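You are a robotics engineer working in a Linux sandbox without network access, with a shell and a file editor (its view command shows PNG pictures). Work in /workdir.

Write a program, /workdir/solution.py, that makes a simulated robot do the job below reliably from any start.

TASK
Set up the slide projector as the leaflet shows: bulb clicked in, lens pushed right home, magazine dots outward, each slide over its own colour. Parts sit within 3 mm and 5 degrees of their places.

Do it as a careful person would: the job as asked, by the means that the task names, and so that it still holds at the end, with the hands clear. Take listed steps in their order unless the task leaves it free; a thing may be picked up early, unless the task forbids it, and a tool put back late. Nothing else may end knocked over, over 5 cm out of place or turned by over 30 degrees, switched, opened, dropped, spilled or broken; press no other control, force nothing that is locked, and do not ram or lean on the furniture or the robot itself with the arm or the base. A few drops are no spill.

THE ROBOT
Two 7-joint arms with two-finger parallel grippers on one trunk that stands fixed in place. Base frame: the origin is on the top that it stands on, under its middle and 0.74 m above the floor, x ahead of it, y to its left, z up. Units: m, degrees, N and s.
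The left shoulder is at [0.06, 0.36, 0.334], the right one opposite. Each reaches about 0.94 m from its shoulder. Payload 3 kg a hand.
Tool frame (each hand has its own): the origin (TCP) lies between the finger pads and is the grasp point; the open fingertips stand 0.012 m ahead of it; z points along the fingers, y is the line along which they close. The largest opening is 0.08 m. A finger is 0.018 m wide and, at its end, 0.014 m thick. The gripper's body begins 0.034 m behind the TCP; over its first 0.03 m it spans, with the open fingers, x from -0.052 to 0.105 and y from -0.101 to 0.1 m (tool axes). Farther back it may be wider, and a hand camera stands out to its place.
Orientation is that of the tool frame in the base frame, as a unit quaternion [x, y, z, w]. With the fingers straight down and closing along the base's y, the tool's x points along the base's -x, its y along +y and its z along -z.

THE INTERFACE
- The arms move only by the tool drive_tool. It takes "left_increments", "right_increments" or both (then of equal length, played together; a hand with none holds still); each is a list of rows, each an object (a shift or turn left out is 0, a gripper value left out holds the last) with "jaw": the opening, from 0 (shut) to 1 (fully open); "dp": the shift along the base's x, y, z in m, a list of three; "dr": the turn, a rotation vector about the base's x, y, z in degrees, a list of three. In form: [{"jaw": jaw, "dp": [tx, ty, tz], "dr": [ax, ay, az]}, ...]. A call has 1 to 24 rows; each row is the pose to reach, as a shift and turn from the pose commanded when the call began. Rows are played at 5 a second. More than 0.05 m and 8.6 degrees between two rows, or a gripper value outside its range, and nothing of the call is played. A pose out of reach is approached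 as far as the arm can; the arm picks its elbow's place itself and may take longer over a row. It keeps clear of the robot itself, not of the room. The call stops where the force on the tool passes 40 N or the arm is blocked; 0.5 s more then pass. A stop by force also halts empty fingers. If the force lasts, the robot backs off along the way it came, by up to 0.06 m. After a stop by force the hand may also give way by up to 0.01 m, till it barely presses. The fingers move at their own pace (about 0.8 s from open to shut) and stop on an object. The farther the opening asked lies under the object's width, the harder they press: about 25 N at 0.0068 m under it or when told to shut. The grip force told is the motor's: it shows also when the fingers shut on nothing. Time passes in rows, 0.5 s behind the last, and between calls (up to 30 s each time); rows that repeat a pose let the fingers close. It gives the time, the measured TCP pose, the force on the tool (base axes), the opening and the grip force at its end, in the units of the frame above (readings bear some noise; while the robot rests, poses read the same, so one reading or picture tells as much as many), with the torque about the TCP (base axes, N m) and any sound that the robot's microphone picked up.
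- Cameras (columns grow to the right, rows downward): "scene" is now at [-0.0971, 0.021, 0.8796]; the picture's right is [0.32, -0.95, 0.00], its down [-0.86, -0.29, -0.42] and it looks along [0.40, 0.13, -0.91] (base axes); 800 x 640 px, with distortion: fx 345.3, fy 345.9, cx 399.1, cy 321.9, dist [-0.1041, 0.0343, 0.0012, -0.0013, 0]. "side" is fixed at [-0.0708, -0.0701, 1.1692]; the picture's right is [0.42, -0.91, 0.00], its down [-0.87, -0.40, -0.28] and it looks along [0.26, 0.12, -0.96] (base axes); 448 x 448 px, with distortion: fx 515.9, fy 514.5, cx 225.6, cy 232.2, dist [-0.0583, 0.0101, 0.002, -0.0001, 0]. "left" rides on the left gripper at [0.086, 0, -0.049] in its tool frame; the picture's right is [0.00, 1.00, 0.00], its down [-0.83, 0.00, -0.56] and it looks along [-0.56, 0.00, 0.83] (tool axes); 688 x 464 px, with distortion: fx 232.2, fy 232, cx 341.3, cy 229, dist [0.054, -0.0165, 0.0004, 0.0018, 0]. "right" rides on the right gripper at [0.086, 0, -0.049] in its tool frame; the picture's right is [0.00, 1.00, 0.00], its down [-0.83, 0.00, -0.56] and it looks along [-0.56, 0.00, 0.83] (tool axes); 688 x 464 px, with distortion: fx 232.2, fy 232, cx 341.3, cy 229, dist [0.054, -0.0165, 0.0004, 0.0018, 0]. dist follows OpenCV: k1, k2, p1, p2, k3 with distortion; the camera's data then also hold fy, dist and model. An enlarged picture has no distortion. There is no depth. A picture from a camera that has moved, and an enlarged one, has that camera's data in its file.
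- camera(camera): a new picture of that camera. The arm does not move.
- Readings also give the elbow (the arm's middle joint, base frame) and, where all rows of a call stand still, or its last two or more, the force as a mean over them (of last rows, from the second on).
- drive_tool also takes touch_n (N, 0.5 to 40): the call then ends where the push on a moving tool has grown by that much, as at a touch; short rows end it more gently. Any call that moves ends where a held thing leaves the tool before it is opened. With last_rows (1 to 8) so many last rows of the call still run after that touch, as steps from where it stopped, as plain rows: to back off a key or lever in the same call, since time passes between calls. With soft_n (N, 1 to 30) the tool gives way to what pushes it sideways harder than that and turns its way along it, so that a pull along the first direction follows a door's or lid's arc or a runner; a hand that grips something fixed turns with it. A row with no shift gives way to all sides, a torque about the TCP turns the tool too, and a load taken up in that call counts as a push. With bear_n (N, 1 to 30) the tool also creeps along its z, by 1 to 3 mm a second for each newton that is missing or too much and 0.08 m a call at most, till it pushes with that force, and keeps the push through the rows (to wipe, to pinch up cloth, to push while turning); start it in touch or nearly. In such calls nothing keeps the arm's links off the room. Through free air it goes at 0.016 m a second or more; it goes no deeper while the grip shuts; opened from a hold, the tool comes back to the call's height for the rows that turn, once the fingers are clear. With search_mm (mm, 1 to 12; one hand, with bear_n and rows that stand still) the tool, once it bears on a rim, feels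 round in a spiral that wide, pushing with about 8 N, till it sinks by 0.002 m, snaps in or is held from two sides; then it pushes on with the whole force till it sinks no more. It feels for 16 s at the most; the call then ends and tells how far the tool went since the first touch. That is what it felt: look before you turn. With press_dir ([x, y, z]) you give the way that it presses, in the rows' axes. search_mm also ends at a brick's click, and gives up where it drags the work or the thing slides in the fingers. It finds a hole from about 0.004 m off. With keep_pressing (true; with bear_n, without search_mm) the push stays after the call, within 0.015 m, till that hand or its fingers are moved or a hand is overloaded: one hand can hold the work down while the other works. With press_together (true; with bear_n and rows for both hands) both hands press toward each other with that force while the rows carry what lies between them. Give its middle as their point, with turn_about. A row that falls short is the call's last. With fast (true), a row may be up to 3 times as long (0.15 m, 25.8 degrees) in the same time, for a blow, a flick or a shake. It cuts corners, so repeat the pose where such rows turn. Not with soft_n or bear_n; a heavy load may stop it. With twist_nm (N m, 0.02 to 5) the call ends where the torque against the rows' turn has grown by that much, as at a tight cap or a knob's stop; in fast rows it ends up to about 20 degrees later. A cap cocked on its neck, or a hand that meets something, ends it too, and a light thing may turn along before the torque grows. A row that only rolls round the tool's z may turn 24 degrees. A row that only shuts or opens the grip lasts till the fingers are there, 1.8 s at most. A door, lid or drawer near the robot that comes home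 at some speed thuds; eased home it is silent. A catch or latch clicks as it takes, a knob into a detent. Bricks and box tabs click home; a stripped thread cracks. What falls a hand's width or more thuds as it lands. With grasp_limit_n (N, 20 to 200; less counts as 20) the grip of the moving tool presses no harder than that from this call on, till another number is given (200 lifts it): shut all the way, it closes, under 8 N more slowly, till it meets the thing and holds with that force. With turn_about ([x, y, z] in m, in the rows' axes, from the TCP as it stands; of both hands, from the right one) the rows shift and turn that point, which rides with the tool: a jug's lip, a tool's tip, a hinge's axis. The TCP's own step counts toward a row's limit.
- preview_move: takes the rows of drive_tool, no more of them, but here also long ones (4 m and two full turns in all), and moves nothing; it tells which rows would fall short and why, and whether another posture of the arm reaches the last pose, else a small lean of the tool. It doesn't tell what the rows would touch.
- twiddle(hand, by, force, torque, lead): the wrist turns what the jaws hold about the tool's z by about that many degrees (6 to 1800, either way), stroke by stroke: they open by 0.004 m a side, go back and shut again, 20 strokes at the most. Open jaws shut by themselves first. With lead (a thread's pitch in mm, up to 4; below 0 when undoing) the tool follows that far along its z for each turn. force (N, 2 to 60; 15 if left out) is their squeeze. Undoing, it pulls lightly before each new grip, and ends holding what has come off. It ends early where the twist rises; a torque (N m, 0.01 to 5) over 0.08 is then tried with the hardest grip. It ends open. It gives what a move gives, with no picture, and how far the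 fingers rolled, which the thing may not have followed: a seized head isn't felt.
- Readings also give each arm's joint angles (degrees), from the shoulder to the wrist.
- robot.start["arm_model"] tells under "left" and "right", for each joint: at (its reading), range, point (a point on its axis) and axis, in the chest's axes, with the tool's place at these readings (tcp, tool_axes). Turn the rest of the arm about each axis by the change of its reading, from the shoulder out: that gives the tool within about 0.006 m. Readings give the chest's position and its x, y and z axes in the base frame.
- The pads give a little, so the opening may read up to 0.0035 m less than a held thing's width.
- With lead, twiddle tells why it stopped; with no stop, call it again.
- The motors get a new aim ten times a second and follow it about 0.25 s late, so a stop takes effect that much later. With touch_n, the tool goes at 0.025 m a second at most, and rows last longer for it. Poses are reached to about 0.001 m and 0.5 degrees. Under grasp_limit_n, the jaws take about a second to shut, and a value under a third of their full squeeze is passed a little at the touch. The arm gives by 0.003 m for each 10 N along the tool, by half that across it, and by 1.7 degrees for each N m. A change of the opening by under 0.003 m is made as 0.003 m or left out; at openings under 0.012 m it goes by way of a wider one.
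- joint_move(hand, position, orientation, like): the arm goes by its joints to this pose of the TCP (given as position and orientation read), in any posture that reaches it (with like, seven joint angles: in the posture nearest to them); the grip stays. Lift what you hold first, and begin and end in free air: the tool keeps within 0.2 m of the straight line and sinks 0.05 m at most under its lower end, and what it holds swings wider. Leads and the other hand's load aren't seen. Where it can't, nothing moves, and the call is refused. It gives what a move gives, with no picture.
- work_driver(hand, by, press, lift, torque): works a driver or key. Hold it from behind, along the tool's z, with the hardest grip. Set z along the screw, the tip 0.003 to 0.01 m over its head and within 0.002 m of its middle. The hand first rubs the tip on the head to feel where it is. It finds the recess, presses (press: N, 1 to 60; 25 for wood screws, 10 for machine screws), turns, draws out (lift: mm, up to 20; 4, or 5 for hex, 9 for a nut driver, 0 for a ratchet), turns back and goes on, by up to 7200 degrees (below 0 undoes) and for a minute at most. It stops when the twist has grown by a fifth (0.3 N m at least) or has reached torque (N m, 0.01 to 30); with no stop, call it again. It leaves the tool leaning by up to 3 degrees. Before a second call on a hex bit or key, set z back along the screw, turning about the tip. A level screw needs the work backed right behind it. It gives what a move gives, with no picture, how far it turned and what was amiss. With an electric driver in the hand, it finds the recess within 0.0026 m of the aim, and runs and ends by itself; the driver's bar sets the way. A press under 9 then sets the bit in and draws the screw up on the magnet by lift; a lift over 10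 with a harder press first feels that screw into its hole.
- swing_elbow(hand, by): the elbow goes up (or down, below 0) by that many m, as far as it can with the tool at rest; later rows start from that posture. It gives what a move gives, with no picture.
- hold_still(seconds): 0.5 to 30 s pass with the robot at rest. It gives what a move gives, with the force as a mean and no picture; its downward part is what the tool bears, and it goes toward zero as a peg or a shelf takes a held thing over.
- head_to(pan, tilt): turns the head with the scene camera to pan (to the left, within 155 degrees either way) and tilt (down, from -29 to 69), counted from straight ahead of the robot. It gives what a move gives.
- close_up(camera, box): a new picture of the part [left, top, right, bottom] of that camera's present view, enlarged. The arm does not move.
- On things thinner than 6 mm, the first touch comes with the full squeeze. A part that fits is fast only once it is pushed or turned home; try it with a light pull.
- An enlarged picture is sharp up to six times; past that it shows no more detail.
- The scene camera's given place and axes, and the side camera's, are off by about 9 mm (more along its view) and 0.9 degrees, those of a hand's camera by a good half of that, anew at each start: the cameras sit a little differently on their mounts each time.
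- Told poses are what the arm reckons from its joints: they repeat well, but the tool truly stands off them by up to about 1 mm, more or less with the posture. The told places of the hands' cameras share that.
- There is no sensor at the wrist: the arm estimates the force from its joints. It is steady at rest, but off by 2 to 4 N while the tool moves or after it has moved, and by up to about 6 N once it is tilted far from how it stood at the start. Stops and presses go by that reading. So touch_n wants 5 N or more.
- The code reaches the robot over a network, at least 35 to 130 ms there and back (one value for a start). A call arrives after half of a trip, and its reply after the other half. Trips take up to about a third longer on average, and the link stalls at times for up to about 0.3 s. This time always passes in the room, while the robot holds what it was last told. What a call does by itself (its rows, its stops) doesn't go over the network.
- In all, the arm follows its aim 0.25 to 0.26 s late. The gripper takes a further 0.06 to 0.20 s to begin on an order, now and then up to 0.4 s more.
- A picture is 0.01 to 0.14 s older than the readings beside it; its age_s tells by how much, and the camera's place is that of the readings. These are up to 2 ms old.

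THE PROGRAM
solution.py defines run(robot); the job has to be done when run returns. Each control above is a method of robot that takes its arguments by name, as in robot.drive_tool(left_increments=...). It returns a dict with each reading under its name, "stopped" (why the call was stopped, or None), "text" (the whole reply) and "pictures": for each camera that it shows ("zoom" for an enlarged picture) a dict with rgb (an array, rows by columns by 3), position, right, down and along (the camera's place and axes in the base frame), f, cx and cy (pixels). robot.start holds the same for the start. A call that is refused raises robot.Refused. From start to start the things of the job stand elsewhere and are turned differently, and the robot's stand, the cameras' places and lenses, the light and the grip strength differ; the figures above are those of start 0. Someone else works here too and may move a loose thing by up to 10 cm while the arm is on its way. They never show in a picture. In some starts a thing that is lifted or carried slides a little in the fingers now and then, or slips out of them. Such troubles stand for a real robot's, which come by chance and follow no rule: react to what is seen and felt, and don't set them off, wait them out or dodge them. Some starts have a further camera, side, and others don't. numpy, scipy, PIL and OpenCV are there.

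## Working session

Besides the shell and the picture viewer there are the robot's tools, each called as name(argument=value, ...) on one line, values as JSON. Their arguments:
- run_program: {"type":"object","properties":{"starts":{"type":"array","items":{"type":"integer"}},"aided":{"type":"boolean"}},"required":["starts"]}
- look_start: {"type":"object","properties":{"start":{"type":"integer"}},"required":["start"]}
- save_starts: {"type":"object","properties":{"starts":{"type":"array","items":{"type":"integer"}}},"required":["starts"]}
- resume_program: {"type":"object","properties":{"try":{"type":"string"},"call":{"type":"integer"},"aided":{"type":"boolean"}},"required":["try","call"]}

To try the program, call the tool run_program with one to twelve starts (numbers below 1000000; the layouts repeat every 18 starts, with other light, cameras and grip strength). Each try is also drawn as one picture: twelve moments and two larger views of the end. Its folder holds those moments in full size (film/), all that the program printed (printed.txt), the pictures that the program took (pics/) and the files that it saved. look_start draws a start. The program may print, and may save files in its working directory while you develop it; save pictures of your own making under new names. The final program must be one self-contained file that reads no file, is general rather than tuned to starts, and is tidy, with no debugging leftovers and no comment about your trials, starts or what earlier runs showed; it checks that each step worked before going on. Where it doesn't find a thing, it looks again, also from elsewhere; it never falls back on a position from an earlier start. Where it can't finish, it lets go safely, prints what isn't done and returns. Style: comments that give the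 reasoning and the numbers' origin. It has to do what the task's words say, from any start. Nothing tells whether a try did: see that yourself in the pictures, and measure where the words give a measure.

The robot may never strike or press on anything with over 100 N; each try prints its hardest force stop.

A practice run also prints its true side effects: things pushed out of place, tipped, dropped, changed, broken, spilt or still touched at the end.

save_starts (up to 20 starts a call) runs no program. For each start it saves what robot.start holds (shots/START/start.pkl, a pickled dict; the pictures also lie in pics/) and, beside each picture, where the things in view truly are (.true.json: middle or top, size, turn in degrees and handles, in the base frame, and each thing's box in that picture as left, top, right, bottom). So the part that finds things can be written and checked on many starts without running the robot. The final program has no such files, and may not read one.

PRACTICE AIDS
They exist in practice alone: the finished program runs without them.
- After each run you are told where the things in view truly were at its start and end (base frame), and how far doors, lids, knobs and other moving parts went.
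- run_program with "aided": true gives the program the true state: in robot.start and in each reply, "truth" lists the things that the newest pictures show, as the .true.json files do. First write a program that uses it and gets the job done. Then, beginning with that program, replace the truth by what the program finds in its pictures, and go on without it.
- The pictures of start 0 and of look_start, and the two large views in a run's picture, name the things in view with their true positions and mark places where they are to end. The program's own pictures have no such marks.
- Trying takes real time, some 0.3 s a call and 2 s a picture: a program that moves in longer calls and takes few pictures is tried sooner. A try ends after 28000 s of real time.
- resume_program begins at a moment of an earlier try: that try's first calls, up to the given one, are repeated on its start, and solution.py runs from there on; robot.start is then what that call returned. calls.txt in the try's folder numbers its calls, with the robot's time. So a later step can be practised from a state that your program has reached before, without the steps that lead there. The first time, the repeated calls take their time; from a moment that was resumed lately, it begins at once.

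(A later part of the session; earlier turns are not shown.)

run_program(starts=[918,919,920,921,922,923,924,925,926])

```text
start 918: the program ran to its end; ended at 859 s after 557 calls; force stops 0; side effects: none; picture: runs/086_start918/film.png
truly, at the start (base frame, m): slide projector middle [0.215, 0.152, 0.059], turned -6.0 degrees; condenser lens middle [0.21, 0.4, 0.03], turned -82.0 degrees; heat filter middle [0.216, 0.356, 0.03], turned -82.0 degrees; lamp house cover middle [0.343, 0.424, 0.048], turned -12.0 degrees; projection lens middle [0.347, -0.053, 0.028], turned -145.0 degrees; slide magazine middle [0.382, -0.212, 0.014], turned 105.0 degrees; red slide middle [0.189, -0.155, 0.029], turned -62.0 degrees; white slide middle [0.138, -0.06, 0.029], turned -62.0 degrees; blue slide middle [0.206, -0.187, 0.029], turned -62.0 degrees; yellow slide middle [0.155, -0.092, 0.029], turned -62.0 degrees; green slide middle [0.172, -0.124, 0.029], turned -62.0 degrees; projector bulb middle [0.315, 0.535, 0.014], turned 85.0 degrees; lamp block middle [0.21, 0.495, 0.01], turned -90.0 degrees; glass rack middle [0.213, 0.378, 0.01], turned -82.0 degrees
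truly, at the end (base frame, m): slide projector middle [0.215, 0.152, 0.059], turned -6.0 degrees; condenser lens middle [0.166, 0.2, 0.084], turned 174.0 degrees; heat filter middle [0.201, 0.196, 0.084], turned 174.0 degrees; lamp house cover middle [0.165, 0.2, 0.098], turned -6.0 degrees; projection lens middle [0.294, 0.186, 0.083], turned -6.0 degrees; slide magazine middle [0.209, 0.099, 0.064], turned -6.0 degrees; red slide middle [0.165, 0.104, 0.079], turned -6.0 degrees; white slide middle [0.187, 0.102, 0.079], turned -6.0 degrees; blue slide middle [0.209, 0.1, 0.079], turned -6.0 degrees; yellow slide middle [0.231, 0.096, 0.079], turned -7.0 degrees; green slide middle [0.253, 0.094, 0.079], turned -6.0 degrees; projector bulb middle [0.127, 0.204, 0.088], turned -56.0 degrees; lamp block middle [0.21, 0.495, 0.01], turned -90.0 degrees
Setback: the heat filter seems to have slipped.
Setback: the heat filter seems to have slipped.
Setback: the right hand didn't get there: stopped in row 7 (right hand): the held thing left the tool; the commanded pose is now the measured one.
The projector is set up.

start 919: the program ran to its end; ended at 650 s after 449 calls; force stops 0; side effects: none; picture: runs/086_start919/film.png
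truly, at the start (base frame, m): slide projector middle [0.288, 0.007, 0.059], turned -74.0 degrees; condenser lens middle [0.256, 0.244, 0.03], turned -93.0 degrees; heat filter middle [0.254, 0.2, 0.03], turned -93.0 degrees; lamp house cover middle [0.367, 0.328, 0.048], turned -89.0 degrees; projection lens middle [0.357, -0.192, 0.023], turned 94.0 degrees; slide magazine middle [0.385, -0.448, 0.014], turned 116.0 degrees; red slide middle [0.262, -0.343, 0.029], turned -71.0 degrees; white slide middle [0.226, -0.242, 0.029], turned -71.0 degrees; blue slide middle [0.274, -0.377, 0.029], turned -71.0 degrees; yellow slide middle [0.238, -0.276, 0.029], turned -71.0 degrees; green slide middle [0.25, -0.31, 0.029], turned -71.0 degrees; projector bulb middle [0.176, 0.28, 0.014], turned 34.0 degrees; leaflet middle [0.588, -0.028, 0.133], turned -88.0 degrees; lens cradle middle [0.425, -0.225, 0.008], turned -90.0 degrees; slide rack middle [0.25, -0.31, 0.009], turned -71.0 degrees
truly, at the end (base frame, m): slide projector middle [0.288, 0.007, 0.059], turned -74.0 degrees; condenser lens middle [0.315, 0.07, 0.084], turned -74.0 degrees; heat filter middle [0.324, 0.035, 0.084], turned -74.0 degrees; lamp house cover middle [0.313, 0.072, 0.098], turned -74.0 degrees; projection lens middle [0.349, -0.054, 0.083], turned -75.0 degrees; slide magazine middle [0.237, -0.008, 0.064], turned -74.0 degrees; red slide middle [0.224, 0.034, 0.079], turned -74.0 degrees; white slide middle [0.231, 0.013, 0.079], turned -74.0 degrees; blue slide middle [0.238, -0.008, 0.079], turned -75.0 degrees; yellow slide middle [0.243, -0.03, 0.079], turned -75.0 degrees; green slide middle [0.249, -0.05, 0.079], turned -74.0 degrees; projector bulb middle [0.303, 0.108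, 0.088], turned 50.0 degrees
The projector is set up.

start 920: the program ran to its end; ended at 783 s after 539 calls; force stops 0; side effects: none; picture: runs/086_start920/film.png
truly, at the start (base frame, m): slide projector middle [0.271, 0.219, 0.059], turned -100.0 degrees; condenser lens middle [0.188, 0.45, 0.03], turned -85.0 degrees; heat filter middle [0.193, 0.406, 0.03], turned -85.0 degrees; lamp house cover middle [0.405, 0.547, 0.048], turned 1.0 degrees; projection lens middle [0.458, 0.084, 0.023], turned 111.0 degrees; slide magazine middle [0.506, -0.188, 0.014], turned 43.0 degrees; red slide middle [0.167, -0.084, 0.029], turned -103.0 degrees; white slide middle [0.192, 0.021, 0.029], turned -103.0 degrees; blue slide middle [0.159, -0.119, 0.029], turned -103.0 degrees; yellow slide middle [0.184, -0.014, 0.029], turned -103.0 degrees; green slide middle [0.175, -0.049, 0.029], turned -103.0 degrees; leaflet middle [0.648, 0.183, 0.133], turned -90.0 degrees; lens cradle middle [0.425, -0.025, 0.008], turned -90.0 degrees; lamp block middle [0.26, 0.545, 0.01], turned -90.0 degrees; glass rack middle [0.191, 0.428, 0.01], turned -85.0 degrees
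truly, at the end (base frame, m): slide projector middle [0.271, 0.219, 0.059], turned -100.0 degrees; condenser lens middle [0.322, 0.264, 0.084], turned -100.0 degrees; heat filter middle [0.316, 0.229, 0.084], turned -100.0 degrees; lamp house cover middle [0.322, 0.266, 0.098], turned -100.0 degrees; projection lens middle [0.299, 0.138, 0.083], turned -100.0 degrees; slide magazine middle [0.217, 0.229, 0.064], turned -100.0 degrees; red slide middle [0.224, 0.273, 0.079], turned -100.0 degrees; white slide middle [0.22, 0.25, 0.079], turned -100.0 degrees; blue slide middle [0.216, 0.229, 0.079], turned -100.0 degrees; yellow slide middle [0.213, 0.208, 0.079], turned -100.0 degrees; green slide middle [0.208, 0.186, 0.079], turned -100.0 degrees; lamp block middle [0.26, 0.545, 0.01], turned -90.0 degrees; glass rack middle [0.191, 0.428, 0.01], turned -85.0 degrees
Setback: the blue slide seems to have slipped.
The projector is set up.

start 921: the program ran to its end; ended at 657 s after 436 calls; force stops 0; side effects: none; picture: runs/086_start921/film.png
truly, at the start (base frame, m): slide projector middle [0.331, 0.11, 0.059], turned -107.0 degrees; condenser lens middle [0.188, 0.349, 0.03], turned -57.0 degrees; heat filter middle [0.211, 0.312, 0.03], turned -57.0 degrees; lamp house cover middle [0.44, 0.365, 0.048], turned 116.0 degrees; projection lens middle [0.363, -0.119, 0.028], turned 176.0 degrees; slide magazine middle [0.466, -0.329, 0.014], turned 71.0 degrees; red slide middle [0.209, -0.178, 0.029], turned -120.0 degrees; white slide middle [0.263, -0.084, 0.029], turned -120.0 degrees; blue slide middle [0.191, -0.209, 0.029], turned -120.0 degrees; yellow slide middle [0.245, -0.115, 0.029], turned -120.0 degrees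; green slide middle [0.227, -0.147, 0.029], turned -120.0 degrees; projector bulb middle [0.336, 0.467, 0.014], turned -13.0 degrees; leaflet middle [0.641, 0.078, 0.133], turned -94.0 degrees
truly, at the end (base frame, m): slide projector middle [0.331, 0.11, 0.059], turned -107.0 degrees; condenser lens middle [0.387, 0.15, 0.084], turned -107.0 degrees; heat filter middle [0.377, 0.115, 0.084], turned -107.0 degrees; lamp house cover middle [0.389, 0.151, 0.098], turned 73.0 degrees; projection lens middle [0.349, 0.026, 0.083], turned -107.0 degrees; slide magazine middle [0.279, 0.125, 0.064], turned -107.0 degrees; red slide middle [0.292, 0.168, 0.079], turned -107.0 degrees; white slide middle [0.287, 0.147, 0.079], turned -106.0 degrees; blue slide middle [0.279, 0.125, 0.079], turned -107.0 degrees; yellow slide middle [0.274, 0.104, 0.079], turned -106.0 degrees; green slide middle [0.268, 0.083, 0.079], turned -106.0 degrees; projector bulb middle [0.399, 0.187, 0.088], turned 34.0 degrees; lamp block middle [0.271, 0.46, 0.01], turned -121.0 degrees
The projector is set up.

start 922: the program ran to its end; ended at 779 s after 535 calls; force stops 0; side effects: none; picture: runs/086_start922/film.png
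truly, at the start (base frame, m): slide projector middle [0.2, 0.019, 0.059], turned 10.0 degrees; condenser lens middle [0.218, 0.247, 0.03], turned -104.0 degrees; heat filter middle [0.207, 0.204, 0.03], turned -104.0 degrees; lamp house cover middle [0.321, 0.271, 0.048], turned -89.0 degrees; projection lens middle [0.333, -0.193, 0.03], turned -79.0 degrees; slide magazine middle [0.459, -0.253, 0.014], turned -12.0 degrees; red slide middle [0.241, -0.255, 0.029], turned -73.0 degrees; white slide middle [0.209, -0.152, 0.029], turned -73.0 degrees; blue slide middle [0.251, -0.289, 0.029], turned -73.0 degrees; yellow slide middle [0.22, -0.186, 0.029], turned -73.0 degrees; green slide middle [0.23, -0.22, 0.029], turned -73.0 degrees; projector bulb middle [0.332, 0.445, 0.014], turned 127.0 degrees; leaflet middle [0.519, 0.062, 0.133], turned -90.0 degrees; lens cradle middle [0.334, -0.197, 0.008], turned -79.0 degrees; slide rack middle [0.23, -0.22, 0.009], turned -73.0 degrees
truly, at the end (base frame, m): slide projector middle [0.2, 0.019, 0.059], turned 10.0 degrees; condenser lens middle [0.14, 0.051, 0.084], turned 10.0 degrees; heat filter middle [0.175, 0.057, 0.084], turned 10.0 degrees; lamp house cover middle [0.139, 0.051, 0.098], turned -170.0 degrees; projection lens middle [0.267, 0.073, 0.083], turned 10.0 degrees; slide magazine middle [0.209, -0.035, 0.064], turned 10.0 degrees; red slide middle [0.165, -0.042, 0.079], turned 10.0 degrees; white slide middle [0.187, -0.038, 0.079], turned 10.0 degrees; blue slide middle [0.209, -0.034, 0.079], turned 10.0 degrees; yellow slide middle [0.23, -0.031, 0.079], turned 10.0 degrees; green slide middle [0.252, -0.029, 0.079], turned 10.0 degrees; projector bulb middle [0.101, 0.044, 0.088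], turned -53.0 degrees
Setback: the left arm would come too near the robot.
Setback: the blue slide seems to have slipped.
The projector is set up.

start 923: the program ran to its end; ended at 746 s after 494 calls; force stops 0; side effects: none; picture: runs/086_start923/film.png
truly, at the start (base frame, m): slide projector middle [0.253, -0.03, 0.059], turned 4.0 degrees; condenser lens middle [0.205, 0.253, 0.03], turned -115.0 degrees; heat filter middle [0.186, 0.213, 0.03], turned -115.0 degrees; lamp house cover middle [0.393, 0.203, 0.048], turned -77.0 degrees; projection lens middle [0.518, -0.281, 0.023], turned 64.0 degrees; slide magazine middle [0.409, -0.422, 0.014], turned -63.0 degrees; red slide middle [0.268, -0.293, 0.029], turned -93.0 degrees; white slide middle [0.272, -0.186, 0.029], turned -93.0 degrees; blue slide middle [0.266, -0.329, 0.029], turned -93.0 degrees; yellow slide middle [0.271, -0.222, 0.029], turned -93.0 degrees; green slide middle [0.269, -0.257, 0.029], turned -93.0 degrees; projector bulb middle [0.39, 0.379, 0.014], turned 172.0 degrees; leaflet middle [0.627, 0.027, 0.133], turned -95.0 degrees; lens cradle middle [0.425, -0.225, 0.008], turned -90.0 degrees
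truly, at the end (base frame, m): slide projector middle [0.253, -0.03, 0.059], turned 4.0 degrees; condenser lens middle [0.196, 0.008, 0.084], turned 4.0 degrees; heat filter middle [0.232, 0.011, 0.084], turned 4.0 degrees; lamp house cover middle [0.195, 0.008, 0.098], turned 4.0 degrees; projection lens middle [0.325, 0.017, 0.083], turned 4.0 degrees; slide magazine middle [0.256, -0.085, 0.064], turned 4.0 degrees; red slide middle [0.212, -0.088, 0.079], turned 4.0 degrees; white slide middle [0.234, -0.086, 0.079], turned 4.0 degrees; blue slide middle [0.256, -0.086, 0.079], turned 4.0 degrees; yellow slide middle [0.278, -0.083, 0.079], turned 4.0 degrees; green slide middle [0.3, -0.082, 0.079], turned 4.0 degrees; projector bulb middle [0.157, 0.006, 0.088], turned -26.0 degrees
Setback: the white slide seems to have slipped.
Setback: the blue slide seems to have slipped.
The projector is set up.

start 924: the program ran to its end; ended at 889 s after 584 calls; force stops 0; side effects: none; picture: runs/086_start924/film.png
truly, at the start (base frame, m): slide projector middle [0.309, -0.217, 0.059], turned -93.0 degrees; condenser lens middle [0.18, 0.016, 0.03], turned -108.0 degrees; heat filter middle [0.167, -0.026, 0.03], turned -108.0 degrees; lamp house cover middle [0.373, 0.08, 0.048], turned 81.0 degrees; projection lens middle [0.5, -0.444, 0.023], turned 91.0 degrees; slide magazine middle [0.448, -0.571, 0.014], turned 59.0 degrees; red slide middle [0.271, -0.519, 0.029], turned -85.0 degrees; white slide middle [0.261, -0.412, 0.029], turned -85.0 degrees; blue slide middle [0.275, -0.555, 0.029], turned -85.0 degrees; yellow slide middle [0.265, -0.448, 0.029], turned -85.0 degrees; green slide middle [0.268, -0.483, 0.029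], turned -85.0 degrees; projector bulb middle [0.111, 0.185, 0.014], turned -165.0 degrees; leaflet middle [0.611, -0.172, 0.133], turned -88.0 degrees; slide rack middle [0.268, -0.483, 0.009], turned -85.0 degrees; lens cradle middle [0.425, -0.425, 0.008], turned -90.0 degrees
truly, at the end (base frame, m): slide projector middle [0.309, -0.217, 0.059], turned -93.0 degrees; condenser lens middle [0.353, -0.164, 0.084], turned -92.0 degrees; heat filter middle [0.352, -0.201, 0.084], turned -93.0 degrees; lamp house cover middle [0.353, -0.163, 0.098], turned 87.0 degrees; projection lens middle [0.347, -0.293, 0.083], turned -93.0 degrees; slide magazine middle [0.254, -0.215, 0.064], turned -93.0 degrees; red slide middle [0.256, -0.172, 0.079], turned -93.0 degrees; white slide middle [0.255, -0.193, 0.079], turned -93.0 degrees; blue slide middle [0.254, -0.216, 0.079], turned -93.0 degrees; yellow slide middle [0.252, -0.237, 0.079], turned -93.0 degrees; green slide middle [0.253, -0.259, 0.079], turned -93.0 degrees; projector bulb middle [0.355, -0.126, 0.088], turned 51.0 degrees; slide rack middle [0.268, -0.484, 0.009], turned -85.0 degrees; lens cradle middle [0.425, -0.425, 0.008], turned -90.0 degrees
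The projector is set up.

start 925: the program ran to its end; ended at 647 s after 455 calls; force stops 0; side effects: none; picture: runs/086_start925/film.png
truly, at the start (base frame, m): slide projector middle [0.233, 0.094, 0.059], turned -25.0 degrees; condenser lens middle [0.298, 0.364, 0.03], turned -112.0 degrees; heat filter middle [0.281, 0.323, 0.03], turned -112.0 degrees; lamp house cover middle [0.445, 0.424, 0.048], turned -27.0 degrees; projection lens middle [0.328, -0.139, 0.03], turned -113.0 degrees; slide magazine middle [0.326, -0.307, 0.014], turned -147.0 degrees; red slide middle [0.177, -0.232, 0.029], turned -77.0 degrees; white slide middle [0.153, -0.126, 0.029], turned -77.0 degrees; blue slide middle [0.185, -0.267, 0.029], turned -77.0 degrees; yellow slide middle [0.161, -0.161, 0.029], turned -77.0 degrees; green slide middle [0.169, -0.196, 0.029], turned -77.0 degrees; projector bulb middle [0.035, 0.508, 0.014], turned -17.0 degrees; leaflet middle [0.531, 0.091, 0.133], turned -96.0 degrees; glass rack middle [0.289, 0.344, 0.01], turned -112.0 degrees; lens cradle middle [0.327, -0.143, 0.008], turned -113.0 degrees
truly, at the end (base frame, m): slide projector middle [0.233, 0.094, 0.059], turned -25.0 degrees; condenser lens middle [0.202, 0.155, 0.084], turned -25.0 degrees; heat filter middle [0.234, 0.14, 0.084], turned -25.0 degrees; lamp house cover middle [0.2, 0.155, 0.098], turned -25.0 degrees; projection lens middle [0.319, 0.101, 0.083], turned -25.0 degrees; slide magazine middle [0.21, 0.045, 0.064], turned -25.0 degrees; red slide middle [0.17, 0.063, 0.079], turned 155.0 degrees; white slide middle [0.19, 0.053, 0.079], turned -25.0 degrees; blue slide middle [0.209, 0.043, 0.079], turned -25.0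 degrees; yellow slide middle [0.23, 0.036, 0.079], turned -25.0 degrees; green slide middle [0.25, 0.027, 0.079], turned -25.0 degrees
Setback: the green slide seems to have slipped.
Setback: the left arm would come too near the robot.
The projector is set up.

start 926: the program ran to its end; ended at 577 s after 408 calls; force stops 0; side effects: none; picture: runs/086_start926/film.png
truly, at the start (base frame, m): slide projector middle [0.287, 0.183, 0.059], turned -8.0 degrees; condenser lens middle [0.257, 0.405, 0.03], turned -57.0 degrees; heat filter middle [0.281, 0.368, 0.03], turned -57.0 degrees; lamp house cover middle [0.412, 0.446, 0.048], turned -62.0 degrees; projection lens middle [0.463, -0.007, 0.03], turned -93.0 degrees; slide magazine middle [0.388, -0.141, 0.014], turned 21.0 degrees; red slide middle [0.25, -0.096, 0.029], turned -62.0 degrees; white slide middle [0.199, 0.0, 0.029], turned -62.0 degrees; blue slide middle [0.267, -0.128, 0.029], turned -62.0 degrees; yellow slide middle [0.216, -0.032, 0.029], turned -62.0 degrees; green slide middle [0.233, -0.064, 0.029], turned -62.0 degrees; lamp block middle [0.26, 0.545, 0.01], turned -90.0 degrees; glass rack middle [0.269, 0.387, 0.01], turned -57.0 degrees; leaflet middle [0.631, 0.257, 0.133], turned -92.0 degrees; lens cradle middle [0.463, -0.011, 0.008], turned -93.0 degrees
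truly, at the end (base frame, m): slide projector middle [0.287, 0.183, 0.059], turned -8.0 degrees; condenser lens middle [0.24, 0.232, 0.084], turned -8.0 degrees; heat filter middle [0.275, 0.228, 0.084], turned -7.0 degrees; lamp house cover middle [0.239, 0.232, 0.098], turned -8.0 degrees; projection lens middle [0.367, 0.214, 0.083], turned -8.0 degrees; slide magazine middle [0.279, 0.129, 0.064], turned -8.0 degrees; red slide middle [0.236, 0.136, 0.079], turned -8.0 degrees; white slide middle [0.258, 0.132, 0.079], turned -8.0 degrees; blue slide middle [0.28, 0.129, 0.079], turned -8.0 degrees; yellow slide middle [0.301, 0.126, 0.079], turned -8.0 degrees; green slide middle [0.323, 0.122, 0.079], turned -8.0 degrees; lamp block middle [0.26, 0.545, 0.01], turned -90.0 degrees; glass rack middle [0.269, 0.386, 0.01], turned -57.0 degrees
The projector is set up.
```

```bash
cd /workdir && cat > ends086.txt <<'E'
918: 215 152 59 -6; 166 200 84 174; 201 196 84 174; 165 200 98 -6; 294 186 83 -6; 209 99 64 -6; 165 104 79 -6; 187 102 79 -6; 209 100 79 -6; 231 96 79 -7; 253 94 79 -6; 127 204 88 -56
919: 288 7 59 -74; 315 70 84 -74; 324 35 84 -74; 313 72 98 -74; 349 -54 83 -75; 237 -8 64 -74; 224 34 79 -74; 231 13 79 -74; 238 -8 79 -75; 243 -30 79 -75; 249 -50 79 -74; 303 108 88 50
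920: 271 219 59 -100; 322 264 84 -100; 316 229 84 -100; 322 266 98 -100; 299 138 83 -100; 217 229 64 -100; 224 273 79 -100; 220 250 79 -100; 216 229 79 -100; 213 208 79 -100; 208 186 79 -100
921: 331 110 59 -107; 387 150 84 -107; 377 115 84 -107; 389 151 98 73; 349 26 83 -107; 279 125 64 -107; 292 168 79 -107; 287 147 79 -106; 279 125 79 -107; 274 104 79 -106; 268 83 79 -106; 399 187 88 34
922: 200 19 59 10; 140 51 84 10; 175 57 84 10; 139 51 98 -170; 267 73 83 10; 209 -35 64 10; 165 -42 79 10; 187 -38 79 10; 209 -34 79 10; 230 -31 79 10; 252 -29 79 10; 101 44 88 -53
923: 253 -30 59 4; 196 8 84 4; 232 11 84 4; 195 8 98 4; 325 17 83 4; 256 -85 64 4; 212 -88 79 4; 234 -86 79 4; 256 -86 79 4; 278 -83 79 4; 300 -82 79 4; 157 6 88 -26
924: 309 -217 59 -93; 353 -164 84 -92; 352 -201 84 -93; 353 -163 98 87; 347 -293 83 -93; 254 -215 64 -93; 256 -172 79 -93; 255 -193 79 -93; 254 -216 79 -93; 252 -237 79 -93; 253 -259 79 -93; 355 -126 88 51
925: 233 94 59 -25; 202 155 84 -25; 234 140 84 -25; 200 155 98 -25; 319 101 83 -25; 210 45 64 -25; 170 63 79 155; 190 53 79 -25; 209 43 79 -25; 230 36 79 -25; 250 27 79 -25
926: 287 183 59 -8; 240 232 84 -8; 275 228 84 -7; 239 232 98 -8; 367 214 83 -8; 279 129 64 -8; 236 136 79 -8; 258 132 79 -8; 280 129 79 -8; 301 126 79 -8; 323 122 79 -8
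E
python3 chk.py ends086.txt
```

```text
918 worst 1.7 mm (blue), 1 deg bulb
919 worst 1.9 mm (blue), 1 deg bulb
920 worst 2.1 mm (red), 0 deg bulb not listed
921 worst 1.9 mm (cov), 1 deg bulb
922 worst 2.0 mm (green), 0 deg bulb
923 worst 2.1 mm (blue), 0 deg bulb
924 worst 2.1 mm (yellow), 1 deg bulb
925 worst 2.4 mm (blue), 0 deg bulb not listed
926 worst 1.3 mm (green), 1 deg bulb not listed
```

View /workdir/runs/085_start916/film.png

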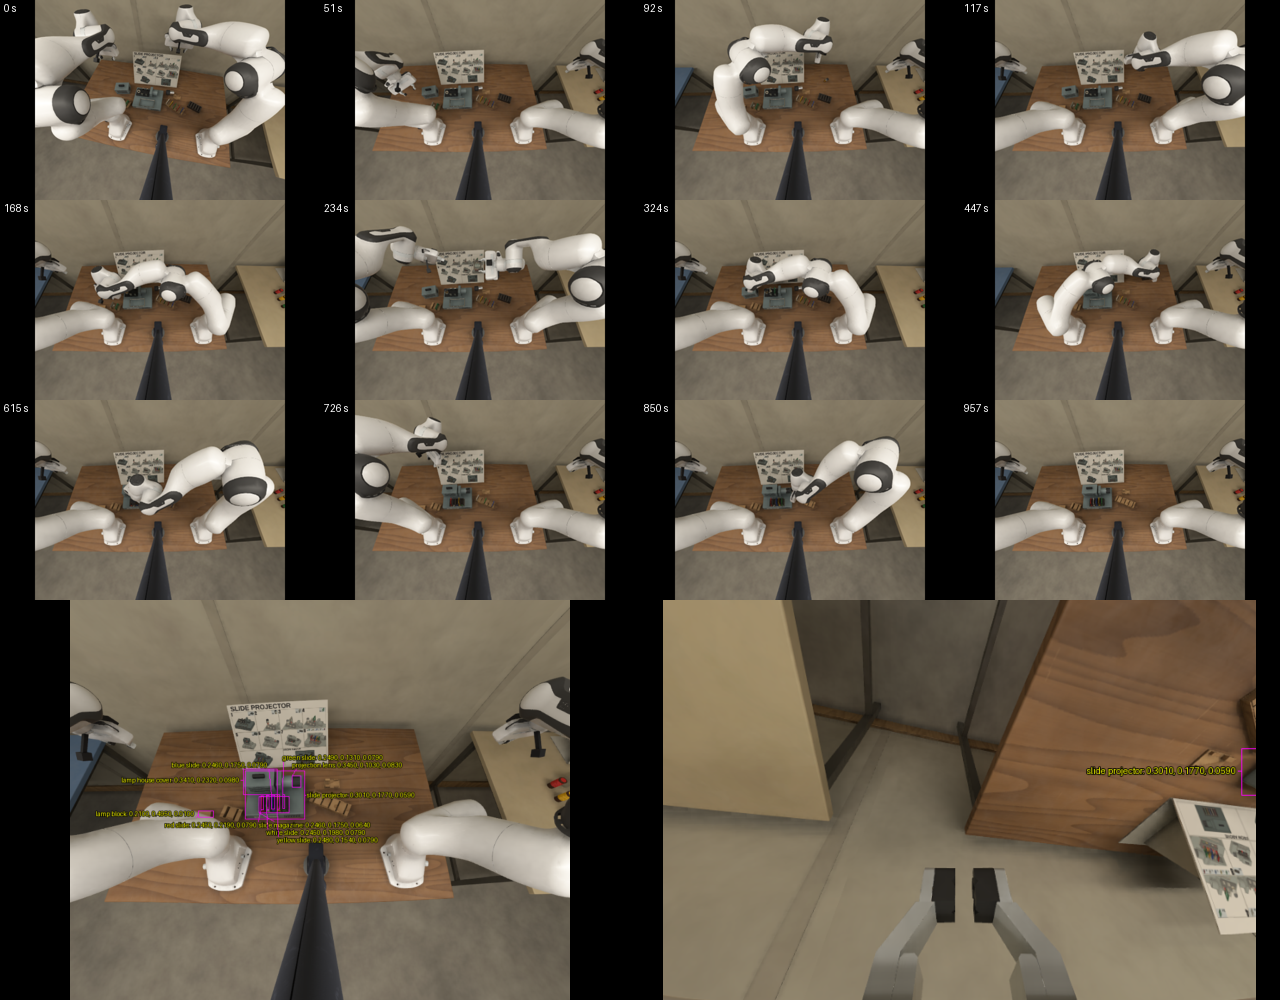

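```bash
cd /workdir && head -c 1500 runs/086_start920/calls.txt; echo; grep -il click runs/086_start920/* 2>/dev/null; ls runs/086_start920/pics | wc -l; ls runs/086_start920/pics | head -60 | tr '\n' ' '; grep -n "click" solution.py
```

```text
1 2.1 s joint_move
2 3.6 s joint_move
3 5.0 s joint_move
4 7.4 s joint_move
5 9.9 s joint_move
6 11.3 s joint_move
7 12.4 s hold_still
8 12.5 s close_up
9 12.6 s close_up
10 12.7 s close_up
11 12.8 s close_up
12 12.9 s close_up
13 13.0 s close_up
14 14.4 s head_to
15 15.6 s hold_still
16 15.6 s close_up
17 15.7 s close_up
18 15.8 s close_up
19 15.9 s close_up
20 28.6 s joint_move
21 29.7 s hold_still
22 29.8 s close_up
23 33.4 s joint_move
24 34.5 s hold_still
25 34.6 s close_up
26 42.3 s drive_tool
27 45.0 s joint_move
28 45.1 s preview_move
29 46.2 s hold_still
30 46.3 s close_up
31 46.6 s close_up
32 47.9 s drive_tool
33 51.9 s drive_tool
34 53.1 s drive_tool
35 55.2 s drive_tool
36 56.4 s hold_still
37 56.4 s close_up
38 56.7 s close_up
39 61.8 s joint_move
40 63.8 s joint_move
41 65.8 s joint_move
42 71.2 s drive_tool
43 71.2 s preview_move
44 72.4 s hold_still
45 72.4 s close_up
46 72.8 s close_up
47 75.7 s drive_tool
48 76.8 s hold_still
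49 76.9 s close_up
50 77.3 s close_up
51 79.8 s drive_tool
52 81.6 s drive_tool
53 83.7 s drive_tool
54 84.8 s drive_tool
55 86.8 s drive_tool
56 87.9 s hold_still
57 88.0 s close_up
58 88.7 s close_up
59 92.5 s drive_tool
60 94.3 s joint_move
61 96.1 s joint_move
62 96.1 s preview_move
63 97.3 s hold_still
64 97.3 s close_up
65 97.7 s close_up
66 98.9 s drive_tool
67 101.8 s drive_tool
68 103.2 s drive_tool
69 105.3 s drive_tool
70 106.5 s hold_still
71 110.7 s joint_move
72 112.8 s joint_move
73 114.8 s joint_move
74 114.8 s preview_
runs/086_start920/solution.py
238
000_left.json 000_left.png 000_right.json 000_right.png 000_scene.json 000_scene.png 000_side.json 000_side.png 010_zoom.json 010_zoom.png 011_zoom.json 011_zoom.png 012_zoom.json 012_zoom.png 013_zoom.json 013_zoom.png 014_zoom.json 014_zoom.png 015_zoom.json 015_zoom.png 018_zoom.json 018_zoom.png 019_zoom.json 019_zoom.png 020_zoom.json 020_zoom.png 021_zoom.json 021_zoom.png 025_zoom.json 025_zoom.png 029_zoom.json 029_zoom.png 035_zoom.json 035_zoom.png 036_zoom.json 036_zoom.png 044_zoom.json 044_zoom.png 045_zoom.json 045_zoom.png 055_zoom.json 055_zoom.png 056_zoom.json 056_zoom.png 060_zoom.json 060_zoom.png 061_zoom.json 061_zoom.png 069_zoom.json 069_zoom.png 070_zoom.json 070_zoom.png 078_zoom.json 078_zoom.png 079_zoom.json 079_zoom.png 098_zoom.json 098_zoom.png 120_zoom.json 120_zoom.png 2643:        The seat holds a part true, so the bounds only allow for the measuring. The bulb has to have clicked.
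```

```bash
cd /workdir && cat src/job.py
```

```text
# ---------------------------------------------------------------- doing the job
CLICK = (22, 32)  # N; the bulb's socket takes it at some 15, and no push fit needs over 30
DOTS = np.array([[PITCH * (k - 2), -29.3, 17.5] for k in range(5)]) / 1000  # their middles, in the magazine's frame
# A part may swing about the pads' line, or slide out toward the fingertips.
SLIPS = [turn("y", angle) for angle in (0, 12, -12, 25, -25, 40, -40, 55, -55, 75, -75)] + [mm(z=out) for out in (5, 9, 13)]


class Job(Scout):
    allotted = False  # whether the dots of the magazine in its tray have been read

    def move(self, hand, poses, step=0.02, **options):
        trouble = self.rig.glide(hand, poses, step, **options)
        if trouble:
            raise Setback(f"the {hand} hand didn't get there: {trouble}")

    def withdraw(self, hand):
        """Draw the open fingers straight back, slowly at first; where the arm can't follow that, lift them off."""
        rig, tool = self.rig, self.rig.tool(hand)
        rig.glide(hand, [tool @ shift(z=-back) for back in (0.003, 0.008, 0.015, 0.025, HOVER)])
        if apart(rig.tool(hand), tool)[0] < CLEAR - 0.01:
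            rig.glide(hand, [shift(z=up) @ rig.tool(hand) for up in (0.005, 0.015, CLEAR)], 0.01, touch_n=TOUCH)

    def grasp(self, hand, part, T, grip, visit):
        """From the visit's first pose, close the fingers on the part, which was seen at T."""
        rig = self.rig
        hold, opening = visit.choice
        tool = T @ hold
        try:
            self.move(hand, [tool @ shift(z=-0.06)])
            if isinstance(part, Plate) and abs(hold[0, 2]) > 0.9:
                # Beside a plate that lies flat, the fingertips feel for the ground and stay just clear of it.
                self.move(hand, [tool @ shift(z=-0.004)], 0.005, touch_n=TOUCH)
                if rig.glide(hand, [tool @ shift(z=0.008)], 0.0007, touch_n=TOUCH):
                    hold = hold @ shift(z=(inv(tool) @ rig.tool(hand))[2, 3] - 0.0005)
            if rig.glide(hand, [T @ hold], 0.005, touch_n=TOUCH):
                self.snags.append(T @ hold)
                raise Setback(f"something is in the way of the fingers at the {part.name}")
            rig.jaws(hand, 0)
            if not self.fills(hand, grip):
                rig.jaws(hand, opening)
                raise Setback(f"the fingers missed the {part.name}")
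        except Setback:
            rig.glide(hand, [tool @ shift(z=-HOVER)], 0.01)
            part.sure = False
            raise
        self.failures.pop()
        part.holder, part.T, part.grip, part.fast, part.alarms = hand, inv(hold), grip, False, 0

    def fills(self, hand, grip):
        """Whether the opening fits this grip. The pads give by up to 3.5 mm (on a slide, by one); a long part may lie askew."""
        return max(grip.width - 0.004, 0.001) < self.rig.width(hand) < 1.04 * grip.width + 0.002

    def pick(self, part, aside=False):
        rig = self.rig
        self.empty_hands()
        for _ in range(6):
            _, hand, grip, visit = self.plan_pick(part, aside=aside)
            if hand is None:
                self.clear_way(part)
                continue
            self.park(OTHER[hand])
            self.visit(hand, visit, visit.choice[1])
            before = self.where(part)
            self.find(hand, part)
            distance, angle = apart(before, self.where(part))
            if distance < 0.006 and angle < 5 and self.has_room(hand, part, *visit.choice):
                break
            self.failures.pop()
        else:
            raise Setback(f"no hand gets at the {part.name}")
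        # A part that is in its seat, or on the way in, comes out the way it went in.
        home, mouth = self.where(part.home), np.array(part.entry[-1]) / 1000
        offset = (inv(home) @ self.where(part) - part.seat)[:3, 3]
        inside = np.linalg.norm(np.cross(offset, unit(mouth))) < 0.008 and 0 < (mouth - offset) @ unit(mouth) < 0.08
        out = home[:3, :3] @ unit(mouth) * ((mouth - offset) @ unit(mouth)) if inside else 0.006 * Z
        self.grasp(hand, part, self.where(part), grip, visit)
        part.sure = part.level or not isinstance(part, Plate)  # an edge-on look tells enough only of a plate that stood level
        way = [shift(*step) @ rig.tool(hand) for step in (0.002 * unit(out), out, out + 0.054 * Z)]
        roofed = self.room_gap(hand, way[-1]) < 0  # the leaflet leans out over the table
        self.move(hand, way[:-1] if roofed else way, 0.01)
        if roofed:
            self.edge_out(hand)

    def empty_hands(self):
        for hand in OTHER:
            for part in self.load(hand):
                self.set_down(part)

    def has_room(self, hand, part, hold, opening):
        """Whether the way to this hold is still free, once the things close to it have been measured too."""
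        tool = self.where(part) @ hold
        boxes, halves = stacked(hand_boxes(opening))
        boxes = np.array(sampled([tool @ shift(z=-HOVER), tool]))[:, None] @ boxes

        def gap(other):
            return box_gap(boxes, halves, *stacked(placed(self.where(other), other.boxes))).min()

        others = [other for other in self.known() if other is not part and other.holder not in OTHER]
        for other in others:
            if other.holder is None and not other.sure and gap(other) < 0.012:
                self.refine(hand, other)
        return all(gap(other) > 0 for other in others)

    def clear_way(self, part):
        """Where there is no room to take a part, set aside a neighbour whose turn is still to come, or else draw the part out."""
        if self.next_part() is not part:
            raise Hitch(f"the {part.name} has to wait for room")
        others = [other for other in self.steps if other is not part and other.holder is None and not isinstance(other, Plate)]
        for other in sorted(others, key=lambda other: apart(other.T, self.where(part))[0])[:2]:
            if self.plan_pick(part, [other])[1] and self.plan_pick(other, aside=True)[1]:
                self.pick(other, aside=True)
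                self.check_hold(other)
                return self.set_down(other)
        self.drag(part)

    def drag(self, part):
        """Slide a part along the table, with the shut fingertips bearing lightly on it."""
        rig, (hand, visit) = self.rig, self.plan_drag(part)
        if visit.poses is None:
            raise Setback(f"no hand has room to take the {part.name}")
        move, tool, before = visit.choice, visit.poses[1], self.where(part)
        self.dead_ends.append(before[:2, 3])
        self.park(OTHER[hand])
        rig.jaws(hand, 0)
        self.visit(hand, visit)
        self.find(hand, part)
        if apart(before, self.where(part))[0] > 0.006:
            return
        try:
            self.move(hand, [tool @ shift(z=-0.015)], 0.005, touch_n=TOUCH)
            if not rig.glide(hand, [tool @ shift(z=0.008)], 0.001, touch_n=TOUCH):
                raise Setback(f"the fingertips don't meet the {part.name}")
            start = rig.tool(hand)
            rig.glide(hand, [move @ start], 0.0065, bear_n=TOUCH, press_dir=[0, 0, -1], touch_n=2.5 * TOUCH)
            part.T = shift(*(rig.tool(hand) - start)[:2, 3]) @ part.T
        finally:
            part.level = part.sure = False
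            self.withdraw(hand)
        self.inspect(part)

    def check_hold(self, part):
        """See how the part lies in the fingers. It can slide between the pads, and swing about their line."""
        hand = part.holder
        self.rig.rest()
        if self.rig.width(hand) < 0.001:
            self.lose(part)
            raise Setback(f"the {part.name} has slipped out")
        if part.edge_on():
            return
        tool, T = self.rig.tool(hand), self.where(part)
        sighting = self.measure(self.picture(hand, part, 0.008), part, [0.002, 0.0003, 0.002, 1, 3, 1], 0.005, tool)
        if part.blindness(inv(part.T)):
            aside = np.cross(sighting.T[:3, 3] - T[:3, 3], unit(T[:3, 3] - apply(tool, HAND_EYE)))
            part.sure &= shows(part, sighting) and np.linalg.norm(aside) < 0.0015
            return
        if sighting.found < part.least + 0.12:
            pads = tool @ shift(z=PAD)
            starts = [pads @ slip @ inv(pads) @ T for slip in SLIPS]
            wider = self.climb(self.picture(hand, part, 0.025), part, starts, [0.005, 0.0005, 0.005, 2, 8, 2], 0.01, 0.00025,
                               lambda sighting: sighting.found * min(sighting.share, 0.6), 15, pads)[1]
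            sighting = wider if wider.found > 1.5 * sighting.found else sighting  # among so many poses, chance does more
        if not shows(part, sighting):
            part.grip = part.grip._replace(cost=np.inf)
            raise Hitch(f"the {part.name} has slipped")
        distance, angle = apart(sighting.T, T)
        if distance > 0.0012 or angle > 1.7:  # less than that is the fit's own scatter
            self.note(part, sighting.T, hand)
        part.sure = not part.blindness(inv(part.T))

    def end_shows(self, plate):
        """Whether a plate that stands edge-on to the hand's camera ends where it should."""
        shot, T = self.picture(plate.holder, plate, 0.008), self.where(plate)
        tips = apply(T, SIGNS * plate.boxes[0][1] * [0, 1, 1])
        tip = tips[np.argmin(shot.project(tips)[:, 1])]
        beyond = unit(np.cross(shot.pose[:3, 0], tip - shot.eye))
        along = np.arange(-0.005, 0.004, 0.0002)
        shown = shot.sample(shot.channels, shot.project(tip + along[:, None] * beyond))
        # The end is the first sharp step in colour. It measures 0.2 at least, and the edge of a shadow under 0.1.
        steps = np.linalg.norm((shown[4:] - shown[:-4]) * [0.4, 1, 1], axis=1)
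        ended = steps > np.clip(0.55 * steps.max(), 0.1, 0.2)
        if not shot.sees(tip[None], self.screens(tip, plate))[0] or not (ended.any() or plate.level):
            return True
        end = along[2 + np.argmax(ended) + np.argmax(steps[np.argmax(ended):][:5])]
        # Its corner is rounded by 0.2 mm; what the other hand has measured may be off by a further millimetre.
        return abs(end + 0.0002) < (0.0013 if plate.level else 0.0021)

    def show_side(self, part):
        """Where a part stands edge-on or end-on to its holder's camera, only the other one sees how it lies."""
        hand, side = part.holder, np.sign(FOOT[part.holder][1])
        # The fingers point toward the other arm or ahead, one above the other.
        ways = [(dip / 25, [shift(x, side * 0.05, 0.22) @ turn("z", yaw) @ turn("y", 90 + dip) @ turn("z", roll)], None)
                for x in (0.32, 0.42) for yaw in (0, -45 * side, -90 * side) for dip in (10, 25, 40) for roll in (90, -90)]
        visit = self.best_visit(self.space(hand), ways, self.hull(hand))
        if visit.poses is None:
            raise Setback(f"the {part.name} can't be held up")
        self.park(OTHER[hand])
        self.visit(hand, visit)
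        T, pads = self.where(part), self.rig.tool(hand) @ shift(z=PAD)
        viewer = self.view(corners(placed(T, part.boxes)), np.sign(pads[2, 1]) * pads[:3, 1], 0.18, part)
        swings = [pads @ turn("y", angle) @ inv(pads) @ T for angle in (0, 15, -15, 30, -30)]
        sighting = self.climb(self.picture(viewer, part, 0.02), part, swings, [0.005, 0.001, 0.005, 1, 8, 1], 0.012, 0.00025,
                              lambda sighting: sighting.found * min(sighting.share, 0.8), 10, pads)[1]
        if sighting.share < 0.5 or not shows(part, sighting):
            raise Hitch(f"the {viewer} hand doesn't see the {part.name}")
        self.failures.pop()
        self.note(part, sighting.T, hand)
        part.sure = True

    def set_down(self, part):
        rig, hand = self.rig, part.holder
        visit = self.plan_rest(part)
        if visit.poses is None:
            raise Setback(f"there is no room to set the {part.name} down")
        self.park(OTHER[hand])
        self.visit(hand, visit)
        low = visit.poses[-1]
        if not rig.glide(hand, [shift(z=0.008) @ low], 0.004, touch_n=TOUCH):
            rig.glide(hand, [shift(z=-0.026) @ low], 0.0015, touch_n=TOUCH)
        self.failures.pop()
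        rig.jaws(hand, rig.width(hand) + 0.012)
        self.note(part, visit.choice, None)
        part.level = part.sure = False
        self.withdraw(hand)
        self.find(hand, part)

    def hand_over(self, part, grip, give, take):
        rig, giver, taker = self.rig, part.holder, OTHER[part.holder]
        self.park(taker)
        self.visit(giver, give)
        self.check_hold(part)
        self.visit(taker, take, take.choice[1])
        sighting = self.measure(self.picture(taker, part, 0.005), part, [0.0015] * 3 + [1.5] * 3, 0.005)
        if not shows(part, sighting) or sighting.found < part.least + 0.12:  # so close and in free air, a true fit is a good one
            raise Hitch(f"the {taker} hand doesn't see the {part.name}")
        width = part.grip.width
        self.grasp(taker, part, sighting.T, grip, take)
        self.failures.pop()
        rig.jaws(giver, width + 0.008)
        self.withdraw(giver)

    def check_home(self, hand, part, near):
        """Measure the part's home anew, as a whole or near the seat, which is what the hand has to hit."""
        home = part.home
        around = placed(pose(part.seat[:3, 3]), [box(-70, 70, -70, 70, -35, 10)]) if near else home.boxes
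        shot = self.rig.shot(hand, corners(placed(self.where(home), around)))
        spread, reach = ([0.001, 0.001, 0.0005, 0.1, 0.1, 0.2], 0.003) if near else ([0.003, 0.003, 0.0007, 0.1, 0.1, 1], 0.007)
        sighting = self.measure(shot, home, spread, reach, seeds=range(3))
        if sighting.share > 0.1 and sighting.found > home.least:
            self.note(home, sighting.T, home.holder)
        elif sighting.share > 0.1 and not near:
            home.sure = False
            raise Setback(f"the {home.name} isn't where it was")

    def push_home(self, hand, part, landing, feel):
        """From the mouth of its seat, ease the part in until it touches. Gives whether that was at the end."""
        rig = self.rig
        *_, near, seated = self.entry_poses(part, landing, part.T)
        way, depth = unit(seated[:3, 3] - near[:3, 3]), apart(seated, near)[0]

        def short():
            return (seated[:3, 3] - rig.tool(hand)[:3, 3]) @ way

        def astray():
            return np.linalg.norm(np.cross(seated[:3, 3] - rig.tool(hand)[:3, 3], way))

        def push(distance, step, force):
            return rig.glide(hand, [shift(*way * distance) @ rig.tool(hand)], step, touch_n=force)

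        rig.sounds.clear()
        if not rig.glide(hand, [near, near, shift(*way * -0.004) @ seated], 0.003, touch_n=TOUCH):
            push(0.012, 0.001, TOUCH)
        if feel and short() > part.slack and rig.width(hand) > 0.001:
            rig.do("drive_tool", **{hand + "_increments": [{"dp": [0, 0, 0]}] * 2},
                   bear_n=TOUCH, search_mm=4, press_dir=way.tolist())
            if short() < depth - 0.008 and astray() < 0.005:
                push(short() + 0.008, 0.001, TOUCH)
        for force in CLICK if part.name == "bulb" and short() < 0.009 and astray() < 0.005 else ():  # its base is 11 mm long
            if "snap" not in rig.sounds:
                push(0.014, 0.001, force)
        if astray() < 0.005 and ("snap" in rig.sounds if part.name == "bulb" else short() < part.slack):
            return True
        rig.glide(hand, [shift(*way * (short() - depth)) @ rig.tool(hand)], 0.005)
        return False

    def put_in(self, part, visit):
        rig, hand, landing = self.rig, part.holder, visit.choice
        self.park(OTHER[hand])
        self.visit(hand, visit)
        self.check_hold(part)
        self.check_home(hand, part, False)
        way = self.entry_poses(part, landing, part.T)[:-1]
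        self.move(hand, way, 0.005, touch_n=TOUCH)
        edge_on = part.edge_on()
        try:
            for feel in (False, True):
                self.check_hold(part)
                # After the other hand has looked twice, the touch may decide.
                if not part.sure or edge_on and part.alarms < 2 and not self.end_shows(part):
                    part.alarms += 1
                    raise Hitch(f"the {part.name} seems to have slipped")
                self.check_home(hand, part, True)
                if self.push_home(hand, part, landing, feel):
                    break
            else:
                raise Setback(f"the {part.name} doesn't go in")
        except Setback:
            rig.glide(hand, way[::-1], 0.01)
            raise
        self.failures.pop()
        rig.jaws(hand, part.grip.width + part.play)
        part.holder, part.T = part.home, part.seated(landing)
        part.fast, part.level, part.sure = True, False, False
        self.withdraw(hand)
        self.check_home(hand, part, True)
        if edge_on:
            self.inspect(part)
        else:
            sighting = self.measure(self.picture(hand, part, 0.006), part, [0.002] * 3 + [2] * 3, 0.006)
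            if not shows(part, sighting):
                raise Setback(f"the {part.name} doesn't show in its place")
            self.note(part, sighting.T, part.home)
        if not self.sits_home(part):
            raise Setback(f"the {part.name} isn't right home")

    def sits_home(self, part):
        """Whether a part, as just measured, is in its seat; then it counts as put in.

        The seat holds a part true, so the bounds only allow for the measuring. The bulb has to have clicked.
        """
        seen = inv(self.where(part.home)) @ self.where(part)
        seat = min((part.seated(landing) for _, landing in part.landings), key=lambda T: apart(T, seen)[1])
        distance, angle = apart(seat, seen)
        part.sure = distance < 0.0035 and angle < 8 and (part.fast or part.name != "bulb")
        if part.sure:
            part.holder, part.T, part.level = part.home, seat, True
        return part.sure

    def read_dots(self, magazine):
        """The colours along the side of the magazine that is taken for its front, or None if it is bare."""
        T = self.where(magazine)
        hand = self.view(apply(T, DOTS), -T[:3, 1], 0.2, magazine)
        self.find(hand, magazine)
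        shot = self.picture(hand, magazine, 0.03)
        dots = shot.project(apply(self.where(magazine), DOTS[:, None] + 0.003 * SIGNS * [1, 0, 1]))
        # Shade dims and tints all the dots alike, so only their differences count.
        shown = shot.sample(Colours(shot).channels, dots).mean(1)
        shown -= shown.mean(0)
        if shown[:, 1].std() < 0.25:  # in warmth the dots scatter by 0.8, a bare side by 0.02
            return None
        return max(itertools.permutations(COLOURS), key=lambda order: (shown * [PAINTS[colour][:3] for colour in order]).sum())

    def face_dots(self, magazine):
        """The magazine's two sides differ only by the dots; look until they have been seen."""
        bare = []
        for _ in range(2):
            try:
                if self.read_dots(magazine):
                    return
                bare.append(magazine.T)
            except Setback:
                if magazine.T is None:
                    raise
            magazine.T = magazine.T @ HALF_TURN
        if bare:
            magazine.T = bare[-1] @ HALF_TURN  # the side that can't be seen

    def install(self, part):
        """Take a part and put it in, with changes of grip if need be."""
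        if not part.home.sure:
            self.inspect(part.home)
        if part.holder not in OTHER and not (part.level and part.holder is None):
            if not part.sure:
                self.inspect(part)
            if self.sits_home(part):
                return
        if part.name == "magazine" and part.holder is None:
            self.face_dots(part)
        for changes in range(6):
            if part.holder not in OTHER:
                self.pick(part)
            self.check_hold(part)
            if not part.sure:
                self.show_side(part)
            visit = self.seat_visit(part.holder, part, part.T, part.grip.width) if part.seats_with(part.grip) else NOWHERE
            bearable = visit.cost - 3 * changes  # each change of grip makes the next one less welcome
            rests = part.rests_with(part.grip)
            if bearable > (RELAY_COST if rests else HANDOVER_COST + 3):
                cost, *meeting = [np.inf] if rests else self.plan_handover(part)
                if cost + HANDOVER_COST < bearable:
                    self.hand_over(part, *meeting)
                    continue
                if visit.poses is None or rests:
                    self.set_down(part)
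                    continue
            return self.put_in(part, visit)
        raise Setback(f"no hand can put the {part.name} in")

    def allot_slots(self, magazine):
        """Read the dots of the magazine in its tray; each slide belongs over its own colour."""
        order = self.read_dots(magazine)
        if order is None:
            magazine.T, magazine.sure = magazine.T @ HALF_TURN, False
            raise Setback("the magazine's dots don't face outward")
        for dot, colour in zip(DOTS, order):
            self.kit[colour + " slide"].seat[0, 3] = dot[0]
        self.allotted = True

    def recover(self, undisturbed):
        """See what the hands still hold, and where everything else is."""
        rig = self.rig
        rig.rest()
        for hand in OTHER:
            for part in self.load(hand):
                part.level = part.sure = False
                if rig.width(hand) < 0.001:
                    self.lose(part)
        # A survey takes the hands out past the table's edge, which is no place for a load if it can be helped.
        if not (undisturbed and any(self.load(hand) for hand in OTHER)):
            self.survey()
            # The head may be wrong about what has fallen, which would spoil the plans for the other parts too.
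            for part in self.todo():
                if part.holder is None and part.last is not None and not (part.level or part.sure):
                    self.inspect(part)
        if any(part.holder in OTHER and part.grip.cost == np.inf for part in self.steps):
            self.empty_hands()

    def todo(self):
        return [part for part in self.steps if not (part.holder is part.home and part.sure)]

    def next_part(self):
        """The leaflet leaves the slides' order free, so one that is easy to get at goes first."""
        todo = self.todo()
        if todo[0].home.name != "magazine":
            return todo[0]
        for part in todo:
            if part.holder is not None:
                return part
        costs = []
        for part in todo:
            costs.append(min(self.plan_pick(part)[0], 1000 + part.level))  # with no room for any, a fallen one is to blame
            if costs[-1] < 10:
                break
        return todo[int(np.argmin(costs))]

    def prepare(self):
        """Get the arms out of the head's view, over whatever may stand there, and align the hands' cameras."""
        self.unseen = [box(420, 800, -500, 500, 0, 268), box(50, 650, -700, 700, 0, 120)]
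        self.park_both()
        for hand in OTHER:
            if not self.rig.calibrate(hand):
                self.move(hand, [self.rig.tool(hand) @ turn("y", 10)])  # the next look then has another background
                raise Setback(f"the {hand} camera doesn't make out the fingers")
        self.rig.do("head_to", pan=0, tilt=66)

    def work(self, undisturbed):
        """Go on from whatever state things are in, until a last look from the head finds nothing amiss."""
        magazine = self.kit["magazine"]
        if self.table is None:
            self.prepare()
        for _ in range(3):
            self.recover(undisturbed)
            if not self.todo():
                return
            while self.todo():
                if magazine in self.todo():
                    self.allotted = False
                if self.todo()[0].home is magazine and not self.allotted:
                    self.allot_slots(magazine)
                self.install(self.next_part())

    def run(self):
        """Give up only after a dozen setbacks with no step gained."""
        setbacks, least, undisturbed = 0, len(self.steps), False
        while setbacks < 12:
            try:
                self.work(undisturbed)
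                break
            except Setback as setback:
                print(f"Setback: {setback}.")
                setbacks = setbacks + 1 if len(self.todo()) >= least else 1
                least = min(least, len(self.todo()))
                undisturbed = isinstance(setback, Hitch) and setbacks < 5
        for leave in (self.empty_hands, self.park_both):
            try:
                leave()
            except Setback as setback:
                print(f"Setback: {setback}.")
        left = ", ".join(part.name for part in self.todo())
        print(f"Not done: {left}." if left else "The projector is set up.")


def run(robot):
    Job(Rig(robot)).run()
```

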